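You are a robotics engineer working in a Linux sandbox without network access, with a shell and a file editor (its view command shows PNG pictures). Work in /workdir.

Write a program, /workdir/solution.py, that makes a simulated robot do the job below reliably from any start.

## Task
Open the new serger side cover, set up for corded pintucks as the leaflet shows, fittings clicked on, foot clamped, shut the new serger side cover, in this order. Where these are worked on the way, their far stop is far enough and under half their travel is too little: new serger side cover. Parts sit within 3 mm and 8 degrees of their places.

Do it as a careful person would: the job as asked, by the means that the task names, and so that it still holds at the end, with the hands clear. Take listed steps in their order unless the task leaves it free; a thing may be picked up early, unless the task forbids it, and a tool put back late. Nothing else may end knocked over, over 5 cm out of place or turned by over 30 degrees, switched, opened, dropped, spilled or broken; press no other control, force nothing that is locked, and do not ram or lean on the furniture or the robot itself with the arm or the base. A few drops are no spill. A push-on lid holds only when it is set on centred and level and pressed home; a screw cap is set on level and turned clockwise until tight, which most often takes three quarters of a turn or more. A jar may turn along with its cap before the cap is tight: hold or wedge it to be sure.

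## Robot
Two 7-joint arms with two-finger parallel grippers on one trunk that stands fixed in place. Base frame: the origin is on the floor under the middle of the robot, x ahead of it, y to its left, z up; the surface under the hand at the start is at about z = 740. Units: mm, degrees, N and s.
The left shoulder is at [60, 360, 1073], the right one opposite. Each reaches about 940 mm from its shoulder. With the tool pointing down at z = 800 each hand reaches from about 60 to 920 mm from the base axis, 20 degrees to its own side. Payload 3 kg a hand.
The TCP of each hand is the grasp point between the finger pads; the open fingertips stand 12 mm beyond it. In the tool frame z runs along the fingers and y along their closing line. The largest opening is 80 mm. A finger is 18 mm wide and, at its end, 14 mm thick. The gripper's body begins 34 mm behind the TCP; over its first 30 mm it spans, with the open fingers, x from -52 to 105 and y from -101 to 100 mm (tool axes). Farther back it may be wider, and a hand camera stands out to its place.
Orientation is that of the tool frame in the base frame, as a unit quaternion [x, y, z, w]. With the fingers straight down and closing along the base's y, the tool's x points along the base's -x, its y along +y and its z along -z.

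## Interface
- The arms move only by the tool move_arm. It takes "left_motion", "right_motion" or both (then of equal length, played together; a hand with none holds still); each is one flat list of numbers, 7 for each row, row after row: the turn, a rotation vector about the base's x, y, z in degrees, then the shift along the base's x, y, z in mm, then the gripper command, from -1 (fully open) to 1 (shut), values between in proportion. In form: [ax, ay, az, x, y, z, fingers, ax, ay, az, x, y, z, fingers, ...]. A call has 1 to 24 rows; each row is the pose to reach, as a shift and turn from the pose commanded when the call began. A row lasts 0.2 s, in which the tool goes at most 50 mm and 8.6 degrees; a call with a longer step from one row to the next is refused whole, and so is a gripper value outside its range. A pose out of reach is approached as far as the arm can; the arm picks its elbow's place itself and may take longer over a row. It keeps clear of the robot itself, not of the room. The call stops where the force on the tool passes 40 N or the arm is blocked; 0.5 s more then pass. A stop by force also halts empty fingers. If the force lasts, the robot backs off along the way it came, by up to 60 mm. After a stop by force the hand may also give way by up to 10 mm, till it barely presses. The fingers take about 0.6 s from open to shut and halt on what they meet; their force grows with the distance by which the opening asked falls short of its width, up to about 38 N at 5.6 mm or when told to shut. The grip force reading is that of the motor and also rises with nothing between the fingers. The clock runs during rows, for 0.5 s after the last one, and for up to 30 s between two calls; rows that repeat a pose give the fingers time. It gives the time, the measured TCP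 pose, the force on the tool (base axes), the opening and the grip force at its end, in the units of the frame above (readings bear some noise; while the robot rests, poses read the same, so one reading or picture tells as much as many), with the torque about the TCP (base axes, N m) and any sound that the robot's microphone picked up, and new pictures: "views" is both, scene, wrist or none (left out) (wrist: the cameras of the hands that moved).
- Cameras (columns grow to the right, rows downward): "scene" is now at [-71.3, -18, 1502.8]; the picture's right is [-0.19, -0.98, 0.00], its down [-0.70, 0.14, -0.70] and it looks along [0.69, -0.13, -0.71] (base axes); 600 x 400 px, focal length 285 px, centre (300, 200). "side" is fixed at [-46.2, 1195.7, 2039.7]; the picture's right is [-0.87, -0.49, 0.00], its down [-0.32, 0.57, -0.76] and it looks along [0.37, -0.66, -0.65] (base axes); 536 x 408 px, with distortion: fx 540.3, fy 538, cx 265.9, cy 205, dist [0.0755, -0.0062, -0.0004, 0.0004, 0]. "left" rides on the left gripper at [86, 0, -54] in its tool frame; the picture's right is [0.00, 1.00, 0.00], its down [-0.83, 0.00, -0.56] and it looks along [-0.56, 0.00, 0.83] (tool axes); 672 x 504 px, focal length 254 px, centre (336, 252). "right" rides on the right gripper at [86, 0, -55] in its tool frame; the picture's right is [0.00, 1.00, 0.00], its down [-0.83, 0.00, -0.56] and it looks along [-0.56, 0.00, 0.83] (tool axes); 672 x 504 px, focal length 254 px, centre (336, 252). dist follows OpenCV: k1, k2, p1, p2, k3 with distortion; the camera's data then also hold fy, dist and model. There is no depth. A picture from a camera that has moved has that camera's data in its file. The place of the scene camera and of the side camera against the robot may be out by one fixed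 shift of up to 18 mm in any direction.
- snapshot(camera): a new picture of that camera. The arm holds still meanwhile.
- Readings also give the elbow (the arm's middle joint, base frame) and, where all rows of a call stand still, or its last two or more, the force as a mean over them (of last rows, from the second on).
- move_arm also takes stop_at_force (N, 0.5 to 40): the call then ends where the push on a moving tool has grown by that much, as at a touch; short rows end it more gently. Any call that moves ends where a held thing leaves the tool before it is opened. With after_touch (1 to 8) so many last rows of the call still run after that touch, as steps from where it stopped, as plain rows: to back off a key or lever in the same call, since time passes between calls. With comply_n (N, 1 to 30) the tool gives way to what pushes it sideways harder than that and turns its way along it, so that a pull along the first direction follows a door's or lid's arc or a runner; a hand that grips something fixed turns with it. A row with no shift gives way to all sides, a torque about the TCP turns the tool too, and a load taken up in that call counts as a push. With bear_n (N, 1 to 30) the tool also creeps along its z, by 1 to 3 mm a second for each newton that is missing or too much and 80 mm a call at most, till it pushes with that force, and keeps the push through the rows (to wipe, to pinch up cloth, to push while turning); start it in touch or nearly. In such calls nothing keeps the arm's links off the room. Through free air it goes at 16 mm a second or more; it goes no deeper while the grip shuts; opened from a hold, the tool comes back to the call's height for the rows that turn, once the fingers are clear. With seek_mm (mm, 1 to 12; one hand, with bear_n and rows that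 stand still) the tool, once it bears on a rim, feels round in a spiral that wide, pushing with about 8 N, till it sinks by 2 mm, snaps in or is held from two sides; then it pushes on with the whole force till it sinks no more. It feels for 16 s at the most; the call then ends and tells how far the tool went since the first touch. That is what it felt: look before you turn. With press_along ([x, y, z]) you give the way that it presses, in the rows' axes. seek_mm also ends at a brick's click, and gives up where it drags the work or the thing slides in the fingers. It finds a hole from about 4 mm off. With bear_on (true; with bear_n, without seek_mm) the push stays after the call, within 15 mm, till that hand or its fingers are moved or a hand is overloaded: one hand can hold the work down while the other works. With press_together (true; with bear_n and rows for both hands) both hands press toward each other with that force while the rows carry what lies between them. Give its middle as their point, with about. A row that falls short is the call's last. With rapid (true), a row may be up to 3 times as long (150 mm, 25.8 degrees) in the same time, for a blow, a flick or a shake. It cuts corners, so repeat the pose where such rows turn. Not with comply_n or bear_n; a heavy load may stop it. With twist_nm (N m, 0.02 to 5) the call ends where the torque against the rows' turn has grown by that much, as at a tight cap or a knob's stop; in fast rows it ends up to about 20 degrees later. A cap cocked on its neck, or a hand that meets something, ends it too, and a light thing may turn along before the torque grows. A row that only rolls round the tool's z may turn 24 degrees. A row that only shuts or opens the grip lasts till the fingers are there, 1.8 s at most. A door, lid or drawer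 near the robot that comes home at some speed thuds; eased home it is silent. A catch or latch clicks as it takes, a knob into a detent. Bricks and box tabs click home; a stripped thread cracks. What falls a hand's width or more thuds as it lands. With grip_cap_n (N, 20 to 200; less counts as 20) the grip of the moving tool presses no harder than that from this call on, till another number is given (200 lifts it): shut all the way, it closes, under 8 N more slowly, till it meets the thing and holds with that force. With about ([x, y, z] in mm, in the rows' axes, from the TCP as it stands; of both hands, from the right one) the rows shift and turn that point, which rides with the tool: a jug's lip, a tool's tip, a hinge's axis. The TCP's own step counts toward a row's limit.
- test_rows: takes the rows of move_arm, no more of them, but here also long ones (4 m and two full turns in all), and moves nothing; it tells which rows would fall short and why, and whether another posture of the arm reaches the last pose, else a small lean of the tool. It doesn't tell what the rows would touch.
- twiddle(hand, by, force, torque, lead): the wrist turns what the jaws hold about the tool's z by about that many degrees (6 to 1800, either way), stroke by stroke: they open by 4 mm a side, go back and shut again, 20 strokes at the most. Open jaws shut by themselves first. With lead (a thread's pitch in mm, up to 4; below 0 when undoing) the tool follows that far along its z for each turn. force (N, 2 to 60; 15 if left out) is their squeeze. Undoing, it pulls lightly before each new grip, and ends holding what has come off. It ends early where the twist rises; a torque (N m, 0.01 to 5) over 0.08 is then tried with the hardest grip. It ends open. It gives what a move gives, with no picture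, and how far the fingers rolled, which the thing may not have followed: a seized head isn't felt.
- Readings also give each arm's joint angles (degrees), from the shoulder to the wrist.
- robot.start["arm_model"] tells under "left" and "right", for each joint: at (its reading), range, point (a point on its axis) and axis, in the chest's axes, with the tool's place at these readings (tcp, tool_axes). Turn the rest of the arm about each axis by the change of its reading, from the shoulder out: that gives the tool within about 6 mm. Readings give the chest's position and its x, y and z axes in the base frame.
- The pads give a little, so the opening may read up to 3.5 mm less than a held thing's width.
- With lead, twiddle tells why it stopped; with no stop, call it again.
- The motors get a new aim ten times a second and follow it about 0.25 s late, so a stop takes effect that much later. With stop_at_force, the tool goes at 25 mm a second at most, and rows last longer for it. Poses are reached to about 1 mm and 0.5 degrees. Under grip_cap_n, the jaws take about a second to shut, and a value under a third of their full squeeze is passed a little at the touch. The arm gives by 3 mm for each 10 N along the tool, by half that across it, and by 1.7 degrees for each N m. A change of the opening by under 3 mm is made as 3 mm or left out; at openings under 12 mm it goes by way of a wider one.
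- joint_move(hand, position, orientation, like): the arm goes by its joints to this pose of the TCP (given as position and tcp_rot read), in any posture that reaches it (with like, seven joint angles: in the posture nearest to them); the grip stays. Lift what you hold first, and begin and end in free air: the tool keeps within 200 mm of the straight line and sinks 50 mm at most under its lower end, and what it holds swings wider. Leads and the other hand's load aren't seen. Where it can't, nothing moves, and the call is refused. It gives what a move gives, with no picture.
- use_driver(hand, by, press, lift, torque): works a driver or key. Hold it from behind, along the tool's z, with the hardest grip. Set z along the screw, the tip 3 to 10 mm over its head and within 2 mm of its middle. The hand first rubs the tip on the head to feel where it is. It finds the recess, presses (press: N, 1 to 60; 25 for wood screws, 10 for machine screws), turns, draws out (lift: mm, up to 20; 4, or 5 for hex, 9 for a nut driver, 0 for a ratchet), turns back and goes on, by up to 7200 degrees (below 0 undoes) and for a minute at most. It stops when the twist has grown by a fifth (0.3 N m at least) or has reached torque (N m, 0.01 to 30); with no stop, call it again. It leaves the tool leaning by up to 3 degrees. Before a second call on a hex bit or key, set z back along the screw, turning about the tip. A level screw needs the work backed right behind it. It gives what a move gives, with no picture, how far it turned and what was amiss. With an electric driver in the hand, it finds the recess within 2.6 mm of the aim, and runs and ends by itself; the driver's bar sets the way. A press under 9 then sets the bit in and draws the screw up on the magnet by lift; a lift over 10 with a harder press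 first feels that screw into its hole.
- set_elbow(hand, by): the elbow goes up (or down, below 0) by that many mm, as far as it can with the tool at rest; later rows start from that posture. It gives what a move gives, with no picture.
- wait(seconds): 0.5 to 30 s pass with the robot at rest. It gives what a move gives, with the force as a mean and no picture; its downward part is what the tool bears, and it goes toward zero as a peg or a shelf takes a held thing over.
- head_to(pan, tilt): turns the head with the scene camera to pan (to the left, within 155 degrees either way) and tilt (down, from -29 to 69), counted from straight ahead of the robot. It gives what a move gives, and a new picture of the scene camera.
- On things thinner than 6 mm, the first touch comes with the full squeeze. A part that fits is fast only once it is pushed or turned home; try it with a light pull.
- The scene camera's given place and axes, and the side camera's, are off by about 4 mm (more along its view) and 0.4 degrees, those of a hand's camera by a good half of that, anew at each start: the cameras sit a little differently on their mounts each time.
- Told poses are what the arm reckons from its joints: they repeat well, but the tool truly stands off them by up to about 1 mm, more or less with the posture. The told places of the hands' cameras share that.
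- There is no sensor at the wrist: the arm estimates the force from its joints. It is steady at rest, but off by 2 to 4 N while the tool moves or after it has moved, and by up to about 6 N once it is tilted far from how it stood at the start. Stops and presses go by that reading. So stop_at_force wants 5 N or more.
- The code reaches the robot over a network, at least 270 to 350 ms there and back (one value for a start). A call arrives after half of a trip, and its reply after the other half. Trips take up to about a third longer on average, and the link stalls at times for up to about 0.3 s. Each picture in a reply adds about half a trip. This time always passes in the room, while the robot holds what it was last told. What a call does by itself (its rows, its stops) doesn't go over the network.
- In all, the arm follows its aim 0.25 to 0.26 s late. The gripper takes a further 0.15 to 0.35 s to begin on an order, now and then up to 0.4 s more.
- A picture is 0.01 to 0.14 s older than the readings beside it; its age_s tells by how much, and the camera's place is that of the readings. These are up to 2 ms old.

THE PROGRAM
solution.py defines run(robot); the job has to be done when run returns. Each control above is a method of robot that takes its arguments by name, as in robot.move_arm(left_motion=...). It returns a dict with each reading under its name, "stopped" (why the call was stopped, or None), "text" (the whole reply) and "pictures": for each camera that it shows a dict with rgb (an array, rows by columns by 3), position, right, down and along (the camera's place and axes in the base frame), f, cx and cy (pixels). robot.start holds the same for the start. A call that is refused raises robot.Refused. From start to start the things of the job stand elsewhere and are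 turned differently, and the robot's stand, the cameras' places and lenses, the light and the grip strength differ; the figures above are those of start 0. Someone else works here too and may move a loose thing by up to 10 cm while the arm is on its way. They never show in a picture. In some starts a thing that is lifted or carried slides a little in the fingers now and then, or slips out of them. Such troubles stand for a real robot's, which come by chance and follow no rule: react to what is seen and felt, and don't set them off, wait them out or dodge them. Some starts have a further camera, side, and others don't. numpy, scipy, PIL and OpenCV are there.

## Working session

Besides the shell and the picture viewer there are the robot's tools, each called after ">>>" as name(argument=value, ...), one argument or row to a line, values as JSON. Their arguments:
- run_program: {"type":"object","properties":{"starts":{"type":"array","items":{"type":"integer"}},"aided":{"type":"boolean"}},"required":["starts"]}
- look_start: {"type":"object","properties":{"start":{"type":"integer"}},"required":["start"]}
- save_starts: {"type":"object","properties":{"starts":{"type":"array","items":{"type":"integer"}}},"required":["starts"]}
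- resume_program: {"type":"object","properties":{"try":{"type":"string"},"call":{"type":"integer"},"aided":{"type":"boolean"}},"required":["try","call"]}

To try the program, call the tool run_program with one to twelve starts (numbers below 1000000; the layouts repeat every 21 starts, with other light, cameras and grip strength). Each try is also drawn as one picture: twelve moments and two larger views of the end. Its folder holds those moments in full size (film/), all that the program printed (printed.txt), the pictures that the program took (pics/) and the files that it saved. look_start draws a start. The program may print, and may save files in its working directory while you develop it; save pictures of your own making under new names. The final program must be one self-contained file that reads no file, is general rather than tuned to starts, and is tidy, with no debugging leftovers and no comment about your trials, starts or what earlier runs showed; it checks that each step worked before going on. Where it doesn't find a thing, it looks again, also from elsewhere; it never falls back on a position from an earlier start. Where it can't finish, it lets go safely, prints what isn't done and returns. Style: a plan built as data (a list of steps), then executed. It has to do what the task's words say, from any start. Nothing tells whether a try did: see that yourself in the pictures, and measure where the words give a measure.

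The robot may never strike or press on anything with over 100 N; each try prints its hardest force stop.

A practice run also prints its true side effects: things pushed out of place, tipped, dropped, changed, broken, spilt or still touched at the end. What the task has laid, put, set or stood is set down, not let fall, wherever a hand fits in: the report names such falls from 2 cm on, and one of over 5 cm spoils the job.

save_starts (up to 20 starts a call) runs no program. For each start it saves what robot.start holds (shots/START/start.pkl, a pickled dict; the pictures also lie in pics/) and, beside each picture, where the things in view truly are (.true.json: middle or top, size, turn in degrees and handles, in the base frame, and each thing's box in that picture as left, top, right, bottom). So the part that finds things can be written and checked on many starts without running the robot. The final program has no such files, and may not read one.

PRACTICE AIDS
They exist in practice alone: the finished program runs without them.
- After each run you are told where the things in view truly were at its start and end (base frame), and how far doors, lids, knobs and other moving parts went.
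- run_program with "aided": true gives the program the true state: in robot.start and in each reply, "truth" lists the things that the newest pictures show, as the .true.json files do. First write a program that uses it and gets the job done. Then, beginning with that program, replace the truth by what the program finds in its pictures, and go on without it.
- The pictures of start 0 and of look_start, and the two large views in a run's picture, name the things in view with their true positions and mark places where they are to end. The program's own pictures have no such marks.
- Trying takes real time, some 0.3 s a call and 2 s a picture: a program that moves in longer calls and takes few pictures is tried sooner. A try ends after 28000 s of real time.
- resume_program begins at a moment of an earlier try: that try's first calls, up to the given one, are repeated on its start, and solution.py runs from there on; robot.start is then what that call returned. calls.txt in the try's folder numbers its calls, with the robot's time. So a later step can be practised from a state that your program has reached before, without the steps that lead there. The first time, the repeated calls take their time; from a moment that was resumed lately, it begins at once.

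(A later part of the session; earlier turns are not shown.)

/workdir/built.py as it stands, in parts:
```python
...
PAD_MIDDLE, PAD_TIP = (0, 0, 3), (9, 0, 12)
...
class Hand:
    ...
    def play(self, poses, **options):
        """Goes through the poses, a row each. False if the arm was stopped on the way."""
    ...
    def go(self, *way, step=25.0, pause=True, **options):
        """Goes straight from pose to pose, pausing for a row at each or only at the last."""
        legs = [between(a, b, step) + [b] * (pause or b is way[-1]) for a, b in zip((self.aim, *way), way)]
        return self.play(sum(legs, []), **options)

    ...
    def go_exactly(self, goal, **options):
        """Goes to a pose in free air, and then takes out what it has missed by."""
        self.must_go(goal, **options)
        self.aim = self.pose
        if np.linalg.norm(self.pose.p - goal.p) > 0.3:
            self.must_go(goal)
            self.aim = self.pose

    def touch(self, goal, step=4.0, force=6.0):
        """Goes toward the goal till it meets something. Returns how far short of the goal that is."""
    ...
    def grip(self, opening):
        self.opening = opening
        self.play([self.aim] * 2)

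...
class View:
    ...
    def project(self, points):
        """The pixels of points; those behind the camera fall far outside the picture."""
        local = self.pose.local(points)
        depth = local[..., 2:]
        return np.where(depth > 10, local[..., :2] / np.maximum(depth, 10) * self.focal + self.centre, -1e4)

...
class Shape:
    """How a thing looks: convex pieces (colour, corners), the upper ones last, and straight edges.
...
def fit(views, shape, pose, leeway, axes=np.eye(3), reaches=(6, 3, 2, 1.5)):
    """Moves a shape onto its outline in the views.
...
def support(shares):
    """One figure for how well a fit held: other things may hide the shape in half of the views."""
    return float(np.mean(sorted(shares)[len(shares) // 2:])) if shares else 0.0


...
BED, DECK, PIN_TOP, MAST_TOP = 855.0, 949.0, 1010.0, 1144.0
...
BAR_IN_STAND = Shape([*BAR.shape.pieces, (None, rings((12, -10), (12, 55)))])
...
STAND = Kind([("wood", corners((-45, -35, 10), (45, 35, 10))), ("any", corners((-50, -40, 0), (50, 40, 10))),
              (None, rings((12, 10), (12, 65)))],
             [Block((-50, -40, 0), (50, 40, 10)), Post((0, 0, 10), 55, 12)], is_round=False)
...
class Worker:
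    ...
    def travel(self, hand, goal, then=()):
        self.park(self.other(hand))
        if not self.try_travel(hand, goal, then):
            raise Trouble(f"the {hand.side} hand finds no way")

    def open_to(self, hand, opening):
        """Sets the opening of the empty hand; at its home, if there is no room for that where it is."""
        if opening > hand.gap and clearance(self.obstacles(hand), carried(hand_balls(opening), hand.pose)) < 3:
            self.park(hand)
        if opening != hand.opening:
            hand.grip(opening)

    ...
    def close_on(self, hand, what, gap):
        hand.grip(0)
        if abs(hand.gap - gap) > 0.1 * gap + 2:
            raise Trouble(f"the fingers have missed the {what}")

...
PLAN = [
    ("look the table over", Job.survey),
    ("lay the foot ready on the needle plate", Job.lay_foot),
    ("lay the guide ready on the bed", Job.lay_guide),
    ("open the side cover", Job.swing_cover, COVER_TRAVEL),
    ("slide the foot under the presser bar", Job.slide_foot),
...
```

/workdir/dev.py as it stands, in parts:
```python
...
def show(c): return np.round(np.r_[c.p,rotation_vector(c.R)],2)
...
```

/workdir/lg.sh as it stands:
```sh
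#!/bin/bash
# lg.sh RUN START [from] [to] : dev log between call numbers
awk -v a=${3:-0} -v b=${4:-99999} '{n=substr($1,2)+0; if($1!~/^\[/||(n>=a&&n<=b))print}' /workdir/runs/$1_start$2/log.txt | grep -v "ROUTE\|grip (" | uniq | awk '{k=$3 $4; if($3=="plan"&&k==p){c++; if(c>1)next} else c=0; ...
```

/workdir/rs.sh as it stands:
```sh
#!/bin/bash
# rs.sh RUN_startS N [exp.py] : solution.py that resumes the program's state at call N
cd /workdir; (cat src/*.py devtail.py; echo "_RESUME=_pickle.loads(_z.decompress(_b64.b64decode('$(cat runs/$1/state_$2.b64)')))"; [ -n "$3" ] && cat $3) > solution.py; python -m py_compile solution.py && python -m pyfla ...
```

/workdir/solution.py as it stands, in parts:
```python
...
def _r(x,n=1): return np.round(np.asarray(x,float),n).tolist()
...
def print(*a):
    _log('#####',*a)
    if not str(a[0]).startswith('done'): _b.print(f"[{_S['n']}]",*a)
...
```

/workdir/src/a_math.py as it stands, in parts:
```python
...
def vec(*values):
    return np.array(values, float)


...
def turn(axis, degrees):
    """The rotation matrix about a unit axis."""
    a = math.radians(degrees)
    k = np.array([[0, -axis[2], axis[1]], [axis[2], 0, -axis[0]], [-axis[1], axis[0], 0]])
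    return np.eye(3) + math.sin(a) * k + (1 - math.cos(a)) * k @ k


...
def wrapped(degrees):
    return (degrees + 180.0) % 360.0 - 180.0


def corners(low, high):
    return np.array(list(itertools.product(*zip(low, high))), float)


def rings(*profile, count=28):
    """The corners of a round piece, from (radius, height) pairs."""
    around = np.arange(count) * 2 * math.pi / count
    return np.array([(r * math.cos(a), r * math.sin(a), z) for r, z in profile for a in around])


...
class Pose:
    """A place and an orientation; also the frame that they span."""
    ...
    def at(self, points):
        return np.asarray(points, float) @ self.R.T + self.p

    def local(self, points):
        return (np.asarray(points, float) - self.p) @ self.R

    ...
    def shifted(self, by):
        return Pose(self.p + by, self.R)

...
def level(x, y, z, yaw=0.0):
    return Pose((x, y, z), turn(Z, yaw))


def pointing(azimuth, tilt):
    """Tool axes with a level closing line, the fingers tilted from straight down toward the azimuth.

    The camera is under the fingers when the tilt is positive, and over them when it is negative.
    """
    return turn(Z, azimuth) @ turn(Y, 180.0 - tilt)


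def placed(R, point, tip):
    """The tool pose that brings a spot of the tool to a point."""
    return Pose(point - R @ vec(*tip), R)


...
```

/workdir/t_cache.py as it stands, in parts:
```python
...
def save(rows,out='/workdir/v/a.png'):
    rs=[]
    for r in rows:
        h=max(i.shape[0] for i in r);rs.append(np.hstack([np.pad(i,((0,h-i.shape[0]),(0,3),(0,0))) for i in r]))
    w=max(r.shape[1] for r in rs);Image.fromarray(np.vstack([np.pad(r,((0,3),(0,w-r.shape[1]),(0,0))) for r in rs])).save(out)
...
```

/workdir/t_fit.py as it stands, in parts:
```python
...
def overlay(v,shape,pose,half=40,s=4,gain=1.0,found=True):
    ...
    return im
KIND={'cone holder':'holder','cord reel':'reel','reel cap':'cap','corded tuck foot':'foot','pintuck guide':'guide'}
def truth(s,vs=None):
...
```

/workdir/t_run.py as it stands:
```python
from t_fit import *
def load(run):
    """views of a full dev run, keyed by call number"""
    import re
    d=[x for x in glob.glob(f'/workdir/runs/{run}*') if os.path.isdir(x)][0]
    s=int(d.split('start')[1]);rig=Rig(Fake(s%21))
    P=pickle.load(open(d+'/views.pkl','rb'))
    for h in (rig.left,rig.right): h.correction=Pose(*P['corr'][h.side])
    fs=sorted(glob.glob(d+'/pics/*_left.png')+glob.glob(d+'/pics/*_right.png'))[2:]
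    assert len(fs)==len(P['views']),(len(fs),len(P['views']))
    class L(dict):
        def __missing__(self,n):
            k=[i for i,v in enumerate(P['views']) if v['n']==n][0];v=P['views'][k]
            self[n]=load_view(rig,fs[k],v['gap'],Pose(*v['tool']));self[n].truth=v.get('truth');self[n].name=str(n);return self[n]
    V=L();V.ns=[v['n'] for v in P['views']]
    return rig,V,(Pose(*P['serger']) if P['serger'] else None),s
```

```bash
cd /workdir && export OMP_NUM_THREADS=1; N=30 ./lg.sh 038 0 419 445 | grep -v JOINTS | cut -c1-150 | head -16; cat > t_tmp.py <<'E'
from t_run import *
for run,ns in (('038_start0',None),('038_start2',[374,376]),('038_start3',[346,348])):
    rig,V,F,s=load(run)
    if ns is None: ns=[n for n in V.ns if n>419][:2]
    st=[p for k,p in truth(s) if k=='stand'][0]
    print(run,ns,'truth',F.local(st.p).round(1),round(st.yaw-F.yaw,1))
    for name,vs in (('survey',[V[n] for n in V.ns[:11]]),('far',[V[ns[0]]]),('near',[V[ns[1]]]),('both',[V[n] for n in ns])):
        q,sh=fit(vs,STAND.shape,st,STAND.leeway,reaches=(12,6,3,2,2))
        b,sb=fit(vs,BAR_IN_STAND,q@Pose((0,0,10),turn(Y,1)),(0.3,0.3,0.5,0.5,0.5,3),reaches=(6,4,3,2,2))
        print('  ',name,F.local(q.p).round(1),round(q.yaw-F.yaw,1),np.round(sh,2),'| top in stand',q.local(b.at((0,0,174))).round(1),round(wrapped(b.yaw-q.yaw),1),np.round(sb,2))
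E
python t_tmp.py
```

```text
[419 t866]   look right [55.2, -339.2, 1059.1] az 85 tilt 10 gap 30.8
[419 t866]   measure confirm cap True [55.5, -337.9, 985.0] yaw 0.0 lean 0.0 by [0.1, 2.1, 0.0] [0.93]
[419 t866] ##### done: click the cap on over the reel
[419 t866]   fixed bar right grasp [-81.0, -1.0, 174.0] [0.87, 0.5, 0.0] to [98.0, -278.8, 1109.0] yaw 50.0 lean 0.0 [12.0, 12.0] 1s
[425 t880]   look right [-31.1, -426.1, 963.0] az -15 tilt 137 gap 25.8
[427 t882]   look right [13.2, -416.1, 923.0] az -15 tilt 137 gap 25.8
[427 t882]   measure approach bar True [137.5, -426.5, 750.0] yaw -17.9 lean 0.4 by [2.0, 2.1, 0.0] [0.72]
[427 t882]   measure approach bar True [137.5, -426.2, 750.0] yaw -17.9 lean 0.1 by [-0.2, 0.3, 0.0] [0.81, 0.72]
[428 t886]   touch short 0.5 [60.3, -402.6, 923.9]
[437 t905]   look right [47.2, -341.8, 1337.4] az 5 tilt -175 gap 8.0
[440 t910]   call move_arm right [47.6, -342.4, 1315.9] F [0.3, -4.2, 3.1] gap 8.0 [] stopped in row 6 (right hand): the force on the tool changed by 
[441 t912]   call move_arm right [47.4, -343.1, 1315.5] F [-1.4, -2.6, 1.3] gap 8.0 [] stopped in row 3 (right hand): the force on the tool changed by
[441 t912]   touch short 39.8 [47.4, -343.1, 1315.5]
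[441 t912]   set_down height 32.8
[443 t914]   look right [47.3, -341.0, 1337.6] az 135 tilt 55 gap 8.0
038_start0 [425, 427] truth [ 134. -429.  740.] -16.9
   survey [ 134.9 -427.8  740. ] -16.9 [0.09 0.13 0.17 0.42 0.   0.98 0.67 0.68 0.95 0.95 0.93] | top in stand [  0.4  -1.2 185.8] -0.2 [0.49 0.34 0.44 0.49 0.97 0.91 0.98 0.74 0.62]
   far [ 139.9 -428.8  740. ] -17.1 [0.61] | top in stand [  2.8  -2.6 185.3] 1.6 [0.73]
   near [ 138.6 -428.4  740. ] -17.2 [0.57] | top in stand [  1.8  -4.4 185.5] 2.1 [0.69]
   both [ 138.7 -428.5  740. ] -17.2 [0.34 0.56] | top in stand [  1.6  -3.6 185.6] 0.4 [0.68 0.73]
038_start2 [374, 376] truth [ 134.9 -581.3  740. ] 5.9
   survey [ 135.2 -580.6  740. ] 5.9 [0.08 0.69 0.21 0.02 0.96 1.   0.86 0.92 0.95 0.92] | top in stand [  1.5   0.4 185.3] 0.0 [0.61 0.85 0.5  0.81 0.69 0.73 0.8  0.95 0.98]
   far [ 135.3 -584.2  740. ] 5.8 [0.7] | top in stand [  0.9   5.1 184.7] 1.1 [0.86]
   near [ 135.1 -584.4  740. ] 5.7 [0.69] | top in stand [  2.5   4.1 183.9] 2.8 [0.83]
   both [ 135.2 -584.3  740. ] 5.7 [0.7  0.71] | top in stand [  2.8   3.7 184. ] -0.2 [0.88 0.88]
038_start3 [346, 348] truth [ 182.1 -498.8  740. ] 12.0
   survey [ 181.8 -497.5  740. ] 11.9 [0.06 0.3  0.1  0.64 0.68 0.96 0.92 0.57 0.75 0.89 0.95] | top in stand [  0.9  -0.3 186.2] 0.0 [0.56 0.67 0.59 0.57 0.81 0.9  0.62 0.92 0.76 0.61]
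   far [ 182.1 -498.6  740. ] 11.8 [0.92] | top in stand [  0.6   0.4 185. ] 0.4 [0.92]
   near [ 182.4 -501.8  740. ] 11.7 [0.69] | top in stand [  1.3   3.9 185.6] 1.9 [0.73]
   both [ 182.5 -501.5  740. ] 11.7 [0.69 0.68] | top in stand [  0.4   3.9 185.3] 1.0 [0.87 0.72]
```

```bash
cd /workdir && export OMP_NUM_THREADS=1; cat > t_tmp.py <<'E'
from t_run import *
ims=[]
for run,n in (('038_start0',427),('038_start2',376),('038_start3',348)):
    rig,V,F,s=load(run)
    st=[p for k,p in truth(s) if k=='stand'][0]
    q,sh=fit([V[n] for n in V.ns[:11]],STAND.shape,st,STAND.leeway,reaches=(12,6,3,2,2))
    ims.append(overlay(V[n],STAND.shape,q,half=110,s=2))
    print(V[n].focal,V[n].centre,show(V[n].hand.correction))
Image.fromarray(np.hstack(ims)).save('v/a.png')
E
python t_tmp.py
```

```text
253.8 [335.5 251.5] [-1.24  1.78 -0.02  0.02 -0.13  0.12]
253.8 [335.5 251.5] [ 1.73  1.15  0.61  0.11  0.02 -0.1 ]
253.8 [335.5 251.5] [ 1.17  0.98 -0.72  0.01  0.02  0.11]
```

View /workdir/v/a.png

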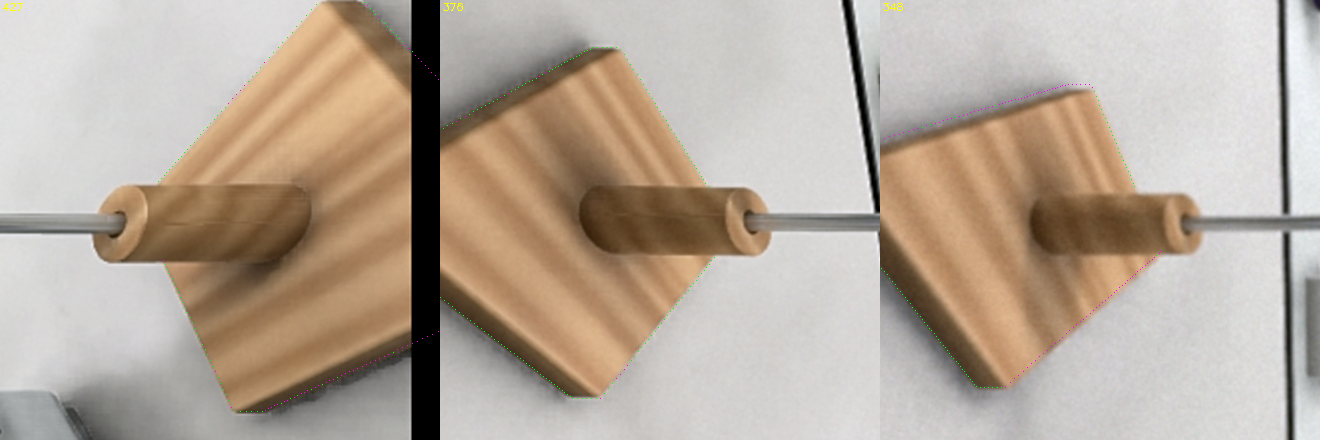

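```bash
cd /workdir && for s in 0 1 2 3; do echo "== $s"; awk '/done: open the side/{f=1} f{print} /done: clamp|trouble: clamp/{if(f)exit}' runs/038_start$s/log.txt | grep -v "look\|ROUTE\|JOINTS\|grip\|plan" | cut -c1-140; done; ls runs/038_start1/film
```

```text
== 0
[104 t225] ##### done: open the side cover
[109 t235]   plate [0.0, 0.2, 0.4] yaw 0.1 lean 0.0
[109 t235]   at plate foot [-60.1, -70.5, 854.6] -90.4
[118 t254]   call move_arm right [-78.7, -70.0, 870.2] F [-2.1, -0.1, 1.4] gap 30.4 [] stopped in row 9 (right hand): the force on the tool 
[118 t254]   touch short 3.2 [-78.7, -70.0, 870.2]
[133 t285]   plate [0.3, -0.1, 0.5] yaw -0.1 lean 0.0
[133 t285]   at plate foot [-28.3, -70.7, 854.5] -89.4
[142 t306]   call move_arm right [-48.3, -69.9, 870.1] F [-2.7, 0.9, 1.7] gap 30.0 [] stopped in row 9 (right hand): the force on the tool c
[142 t306]   touch short 2.7 [-48.3, -69.9, 870.1]
[156 t333]   plate [0.2, -0.1, 0.2] yaw -0.0 lean 0.0
[156 t333]   at plate foot [-29.2, -69.6, 854.8] -91.3
[156 t333] ##### done: slide the foot under the presser bar
[163 t351]   call move_arm left [-28.4, 47.1, 916.1] F [0.1, 0.2, 2.2] gap 0.0 ['heard: click']  
[171 t367]   plate [0.5, -0.0, 0.2] yaw -0.0 lean 0.0
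[171 t367]   at plate foot [-29.5, -69.8, 854.8] -90.8
[171 t367] ##### done: clamp the foot with the lever
== 1
[96 t211] ##### done: open the side cover
[100 t220]   plate [0.5, -0.8, -0.4] yaw -0.1 lean 0.0
[100 t220]   at plate foot [-61.8, -70.1, 855.4] -90.8
[109 t241]   call move_arm right [-80.5, -70.4, 869.8] F [2.2, -0.3, -1.0] gap 30.2 [] stopped in row 9 (right hand): the force on the tool 
[109 t241]   touch short 2.8 [-80.5, -70.4, 869.8]
[125 t273]   plate [0.6, -0.9, -0.5] yaw -0.1 lean 0.0
[125 t273]   at plate foot [-28.9, -70.0, 855.5] -89.4
[125 t273] ##### done: slide the foot under the presser bar
[132 t290]   call move_arm left [-27.5, 46.5, 916.3] F [-0.1, -3.0, 1.2] gap 0.0 ['heard: click']  
[140 t304]   plate [0.8, -1.0, -0.4] yaw -0.2 lean 0.0
[140 t304]   at plate foot [-28.9, -69.9, 855.4] -90.2
[140 t304] ##### done: clamp the foot with the lever
== 2
[97 t208] ##### done: open the side cover
[101 t216]   plate [0.5, -0.8, 0.0] yaw -0.0 lean 0.0
[101 t216]   at plate foot [-61.0, -69.6, 855.0] -89.9
[110 t236]   touch short 2.5 [-79.0, -69.8, 869.4]
[126 t267]   plate [-0.1, -0.6, 0.0] yaw -0.1 lean 0.0
[126 t267]   at plate foot [-28.8, -69.6, 855.0] -88.3
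[126 t267] ##### done: slide the foot under the presser bar
[133 t285]   call move_arm left [-27.3, 47.2, 916.7] F [1.2, -2.7, 1.3] gap 0.0 ['heard: click']  
[140 t300]   plate [0.5, -0.8, -0.3] yaw -0.1 lean 0.0
[140 t300]   at plate foot [-30.0, -69.6, 855.3] -88.6
[140 t300] ##### done: clamp the foot with the lever
== 3
[107 t232] ##### done: open the side cover
[112 t243]   plate [0.5, -0.7, 0.3] yaw -0.1 lean 0.0
[112 t243]   at plate foot [-60.1, -69.7, 854.7] -89.9
[119 t258]   call move_arm right [-78.3, -70.3, 869.7] F [0.5, 1.0, 3.0] gap 30.2 [] stopped in row 9 (right hand): the force on the tool ch
[119 t258]   touch short 2.7 [-78.3, -70.3, 869.7]
[133 t285]   plate [0.4, -0.9, 0.3] yaw -0.1 lean 0.0
[133 t285]   at plate foot [-29.4, -70.5, 854.7] -88.7
[133 t285] ##### done: slide the foot under the presser bar
[140 t302]   call move_arm left [-28.1, 47.5, 916.5] F [-1.0, -1.4, 1.3] gap 0.0 ['heard: click']  
[147 t316]   plate [0.4, -0.6, 0.4] yaw -0.0 lean 0.0
[147 t316]   at plate foot [-29.0, -70.5, 854.6] -89.3
[147 t316] ##### done: clamp the foot with the lever
00_0s.png
01_28s.png
02_54s.png
03_102s.png
04_131s.png
05_167s.png
06_209s.png
07_262s.png
08_326s.png
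09_428s.png
10_533s.png
11_636s.png
```

```bash
cd /workdir && export OMP_NUM_THREADS=1; cat > t_tmp.py <<'E'
from t_run import *
ims=[]
for run,ns in (('038_start1',(125,140)),('038_start2',(126,140)),('038_start3',(133,147))):
    rig,V,F,s=load(run);col=[]
    for n in ns:
        v=V[n];c=v.project(F.at((-30,-70,860))).round().astype(int)
        im=np.uint8(np.clip(v.raw/v.white*200,0,255))[c[1]-45:c[1]+45,c[0]-45:c[0]+45]
        col.append(cv2.resize(im,None,fx=5,fy=5,interpolation=cv2.INTER_CUBIC))
    ims.append(np.vstack(col))
Image.fromarray(np.hstack(ims)).save('v/a.png')
E
python t_tmp.py
```

```text
(no output)
```

View /workdir/v/a.png

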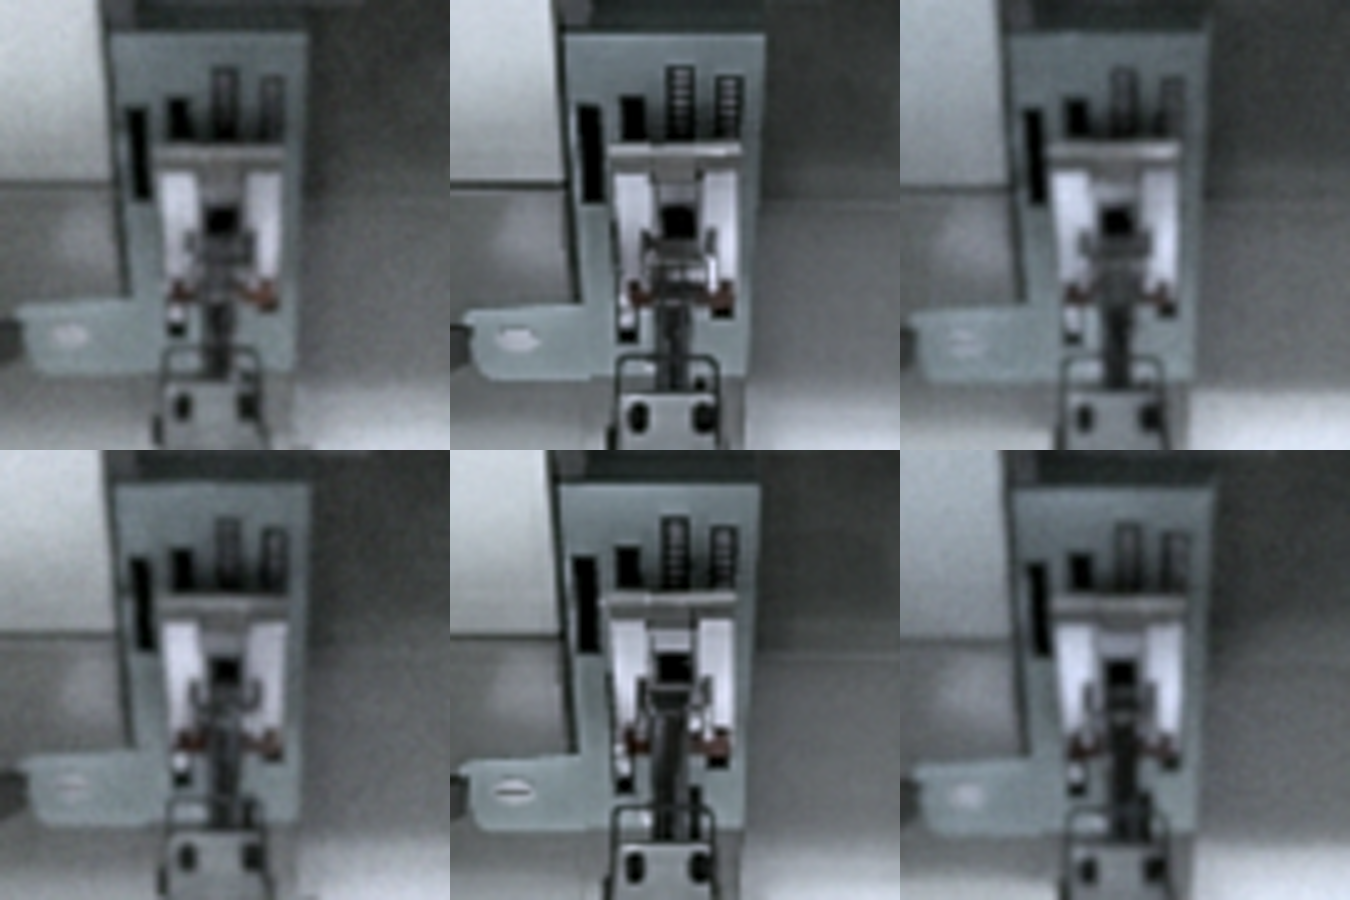

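```bash
cd /workdir && cat > exp/foot.py <<'E'
def _bar(j):
    t=j.rig.reply.get('truth') or []
    t=t['things'] if isinstance(t,dict) else t
    return [(x.get('now') if 'now' in x else _r(j.bench.serger.local(x['centre']))) for x in t if 'presser bar' in x['name'] or 'tuck foot' in x['name']]
def wig(j):
    foot,serger=j.parts['foot'],j.bench.serger
    _b.print('after clamp',_bar(j),_r(j.bench.plate.local(foot.pose.p)))
    grasp, back = placed(pointing(90, 48), vec(0, -16, 1.3), PAD_TIP), serger.R @ vec(-25, 0, 15)
    hand=j.right;pose=foot.pose@grasp
    j.open_to(hand,30);j.travel(hand,pose.shifted(back),[pose])
    hand.go_exactly(pose.shifted(4*Z),step=8);hand.touch(pose.shifted(-4*Z),1)
    lift=(hand.pose.p[2]-pose.p[2]+0.3)*Z
    hand.go_exactly(pose.shifted(lift));j.close_on(hand,'foot',18)
    p0=hand.aim;U=serger.R[:,0]
    for d in SEQ:
        hand.go(p0.shifted(d*U),step=0.5);hand.play([hand.aim]*2,views='wrist')
        _b.print(d,_r((hand.pose.p-p0.p)@U,2),_r(hand.force@serger.R),_bar(j),j.rig.sounds[-1:] ,len(j.rig.sounds))
    hand.grip(30);hand.go(pose.shifted(back))
FOOT_SEAT=level(-28.0,-70.2,BED,-90)
SEQ=[0,-0.6,-1.2,-1.8,-2.5,-3.5,-4.5,-2,0,1,2]
k=[s[0] for s in PLAN].index("clamp the foot with the lever")
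PLAN[k+1:]=[('wig',wig)]
E
./rs.sh 038_start2 97 exp/foot.py
```

```text
117291 solution.py
```

>>> resume_program(
  try="038_start2",
  call=97,
  aided=true,
)

```text
start 2: the program ran to its end; ended at 354 s after 78 calls; force stops 0; side effects: none; picture: runs/039_start2/film.png
truly, at the start (base frame, mm): new serger side cover middle [529.0, 81.0, 809.0], turned to -0.0 degrees (shut 0.0, open 55.0); corded tuck foot middle [741.0, 295.0, 764.0], turned -105.0 degrees; cone holder middle [636.0, -295.0, 762.0], turned -71.0 degrees; serger cone middle [708.0, -381.0, 796.0], turned -90.0 degrees; cone holder middle [631.0, -380.0, 762.0], turned -81.0 degrees; serger cone middle [715.0, -494.0, 796.0], turned -101.0 degrees; cone holder middle [558.0, -476.0, 762.0], turned -114.0 degrees; serger cone middle [822.0, -224.0, 796.0], turned -102.0 degrees; cord reel middle [535.0, -242.0, 758.0], turned -83.0 degrees; pintuck guide middle [732.0, 244.0, 763.0], turned -105.0 degrees; reel cap middle [440.0, -235.0, 746.0], turned -88.0 degrees; thread bar middle [927.0, -356.0, 840.0], turned -154.0 degrees; new serger presser foot lever middle [541.0, 148.0, 912.0], turned to 0.0 degrees (shut 0.0, open 50.0); new serger speed slider middle [576.0, 0.0, 959.0], slid to 0.0 (shut 0.0, open 20.0); new serger presser bar middle [600.0, 57.0, 898.0], slid to 0.0 (shut 0.0, open 7.0); new serger hem selector middle [621.0, -132.0, 964.0], slid to -0.0 (shut 0.0, open 14.0)
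truly, at the end (base frame, mm): new serger side cover middle [511.0, 129.0, 806.0], turned to 55.0 degrees (shut 0.0, open 55.0); corded tuck foot middle [563.0, 45.0, 859.0], turned -70.0 degrees; cone holder middle [636.0, -295.0, 762.0], turned -71.0 degrees; serger cone middle [708.0, -381.0, 796.0], turned -90.0 degrees; cone holder middle [631.0, -380.0, 762.0], turned -81.0 degrees; serger cone middle [715.0, -494.0, 796.0], turned -101.0 degrees; cone holder middle [558.0, -476.0, 762.0], turned -114.0 degrees; serger cone middle [822.0, -224.0, 796.0], turned -102.0 degrees; cord reel middle [535.0, -242.0, 758.0], turned -83.0 degrees; pintuck guide middle [499.0, -30.0, 862.0], turned -22.0 degrees; reel cap middle [440.0, -235.0, 746.0], turned -88.0 degrees; thread bar middle [927.0, -356.0, 840.0], turned -154.0 degrees; new serger needle bar middle [565.0, 44.0, 891.0], slid to -0.0 (shut 0.0, open 14.0); new serger feed dog middle [564.0, 44.0, 850.0], slid to 0.0 (shut 0.0, open 5.0); new serger presser bar middle [600.0, 57.0, 892.0], slid to 6.5 (shut 0.0, open 7.0); new serger looper cover middle [532.0, -8.0, 810.0], turned to 0.0 degrees (shut 0.0, open 80.0)
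truly, parts that move: new serger side cover turns from 0 (shut) to 55 (open) degrees: -0 at the start, -0 to 55 on the way, 55 at the end; new serger presser foot lever turns from 0 (shut) to 50 (open) degrees: 0 at the start, 0 to 50 on the way, 50 at the end; new serger speed slider slides from 0 (shut) to 20 (open) mm: 0 at the start, 0 to 0 on the way, 0 at the end; new serger presser bar slides from 0 (shut) to 7 (open) mm: 0 at the start, 0 to 6.5 on the way, 6.5 at the end; new serger hem selector slides from 0 (shut) to 14 (open) mm: -0 at the start, -0 to -0 on the way, -0 at the end; new serger stitch length dial turns from 0 (shut) to 180 (open) degrees: 90 at the start, 90 to 90 on the way, 90 at the end; new serger needle bar slides from 0 (shut) to 14 (open) mm: -0 at the start, -0 to -0 on the way, -0 at the end; new serger threading door turns from 0 (shut) to 85 (open) degrees: -0 at the start, -0 to -0 on the way, -0 at the end
after clamp [[-28.5, -69.9, 859.0]] [-28.0, -69.5, 855.5]
0 -0.4 [0.3, -1.4, 0.6] [[-27.6, -70.3, 859.0]] ['heard: click'] 1
-0.6 -0.4 [0.3, -1.2, 0.6] [[-27.6, -70.3, 859.0]] ['heard: click'] 1
-1.2 -0.4 [2.9, -1.4, 0.7] [[-27.6, -70.3, 859.0]] ['heard: click'] 1
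-1.8 -0.5 [2.8, -1.4, 0.7] [[-28.5, -69.9, 859.0]] ['heard: click'] 1
-2.5 -0.87 [4.2, -2.2, 0.5] [[-28.5, -69.9, 859.0]] ['heard: click'] 1
-3.5 -2.96 [1.6, -0.7, 0.2] [[-30.8, -70.2, 859.0]] ['heard: click'] 1
-4.5 -2.92 [3.5, -0.5, 0.3] [[-30.8, -70.2, 859.0]] ['heard: click'] 1
-2 -2.92 [-3.1, -1.4, 1.0] [[-30.8, -70.2, 859.0]] ['heard: click'] 1
0 -2.48 [-5.8, -0.5, 1.7] [[-30.4, -69.2, 859.0]] ['heard: click'] 1
1 -2.44 [-9.3, -1.3, 2.0] [[-30.4, -69.2, 859.0]] ['heard: click'] 1
2 -2.44 [-12.2, -1.0, 2.5] [[-30.4, -69.2, 859.0]] ['heard: click'] 1
calls 175 cpu 3
```

```bash
cd /workdir && export OMP_NUM_THREADS=1
cat > t_tmp.py <<'E'
from t_run import *
top=Shape([("wood", corners((-50, -40, 10), (50, 40, 10))),(None, rings((12, 10), (12, 65)))])
top2=Shape([("wood", corners((-50, -40, 10), (50, 40, 10))),("any", rings((12, 10), (12, 65)))])
for run,ns in (('038_start0',[425,427]),('038_start2',[374,376]),('038_start3',[346,348])):
    rig,V,F,s=load(run)
    st=[p for k,p in truth(s) if k=='stand'][0]
    sv=[V[n] for n in V.ns[:11]]
    q0,sh=fit(sv,STAND.shape,st,STAND.leeway)
    for nm,shape in (('box',STAND.shape),('top',top),('top2',top2)):
        out=[]
        for vs in (sv,[V[ns[0]]],[V[ns[1]]]):
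          for r,d in (((3,2,2),0),((12,6,3,2,2),5)):
            q,sh=fit(vs,shape,q0.shifted(vec(d,-d,0)),STAND.leeway,reaches=r)
            out.append(f"{q0.local(q.p)[:2].round(1)}{support(sh):.2f}")
        print(s,nm,*out)
E
python t_tmp.py
```

```text
0 box [-0. -0.]0.86 [-0. -0.]0.86 [-0.7  0.4]0.90 [5.  0.4]0.61 [-0.7  0.4]0.76 [ 1.5 -0.6]0.42
0 top [-0.9 -1.5]0.87 [-0.8 -1.4]0.87 [-0.6  0.1]0.99 [-0.5 -4.4]0.72 [-0.8  0.1]0.98 [-0.7 -4.3]0.71
0 top2 [-0.9 -1.3]0.87 [-0.9 -1.3]0.87 [-0.6  0.2]0.84 [-0.6  0.2]0.83 [-0.9  0.3]0.82 [-0.9  0.3]0.82
2 box [-0.  0.]0.95 [-0.  0.]0.96 [-0.2  0.5]0.96 [-0.3 -3.6]0.70 [-0.4  0.4]0.96 [-0.4 -3.7]0.69
2 top [-1.7  0.1]1.00 [-1.6  0.1]0.99 [-0.5  0.6]0.98 [-0.5  0.6]0.98 [-0.7  0.6]0.97 [-0.7  0.6]0.99
2 top2 [-0.8  0.2]0.96 [-0.8  0.2]0.97 [-0.5  0.6]0.87 [-0.5  0.6]0.86 [-0.7  0.6]0.85 [-0.7  0.6]0.85
3 box [-0.1 -0. ]0.85 [-0. -0.]0.86 [ 0.1 -1.2]0.91 [ 8.5 -3.5]0.59 [-0.3 -1.5]0.91 [ 7.6 -4.4]0.61
3 top [-0.4 -0.4]0.87 [-0.4 -0.4]0.87 [ 0.1 -0.2]0.94 [ 0.  -0.2]0.89 [-0.4  0. ]0.79 [-0.4 -0.1]0.80
3 top2 [-0.2 -0.4]0.90 [-0.3 -0.4]0.90 [ 0.1 -0.8]0.80 [ 0.2 -0.8]0.81 [-0.4 -1.2]0.76 [-0.3 -1.2]0.76
```

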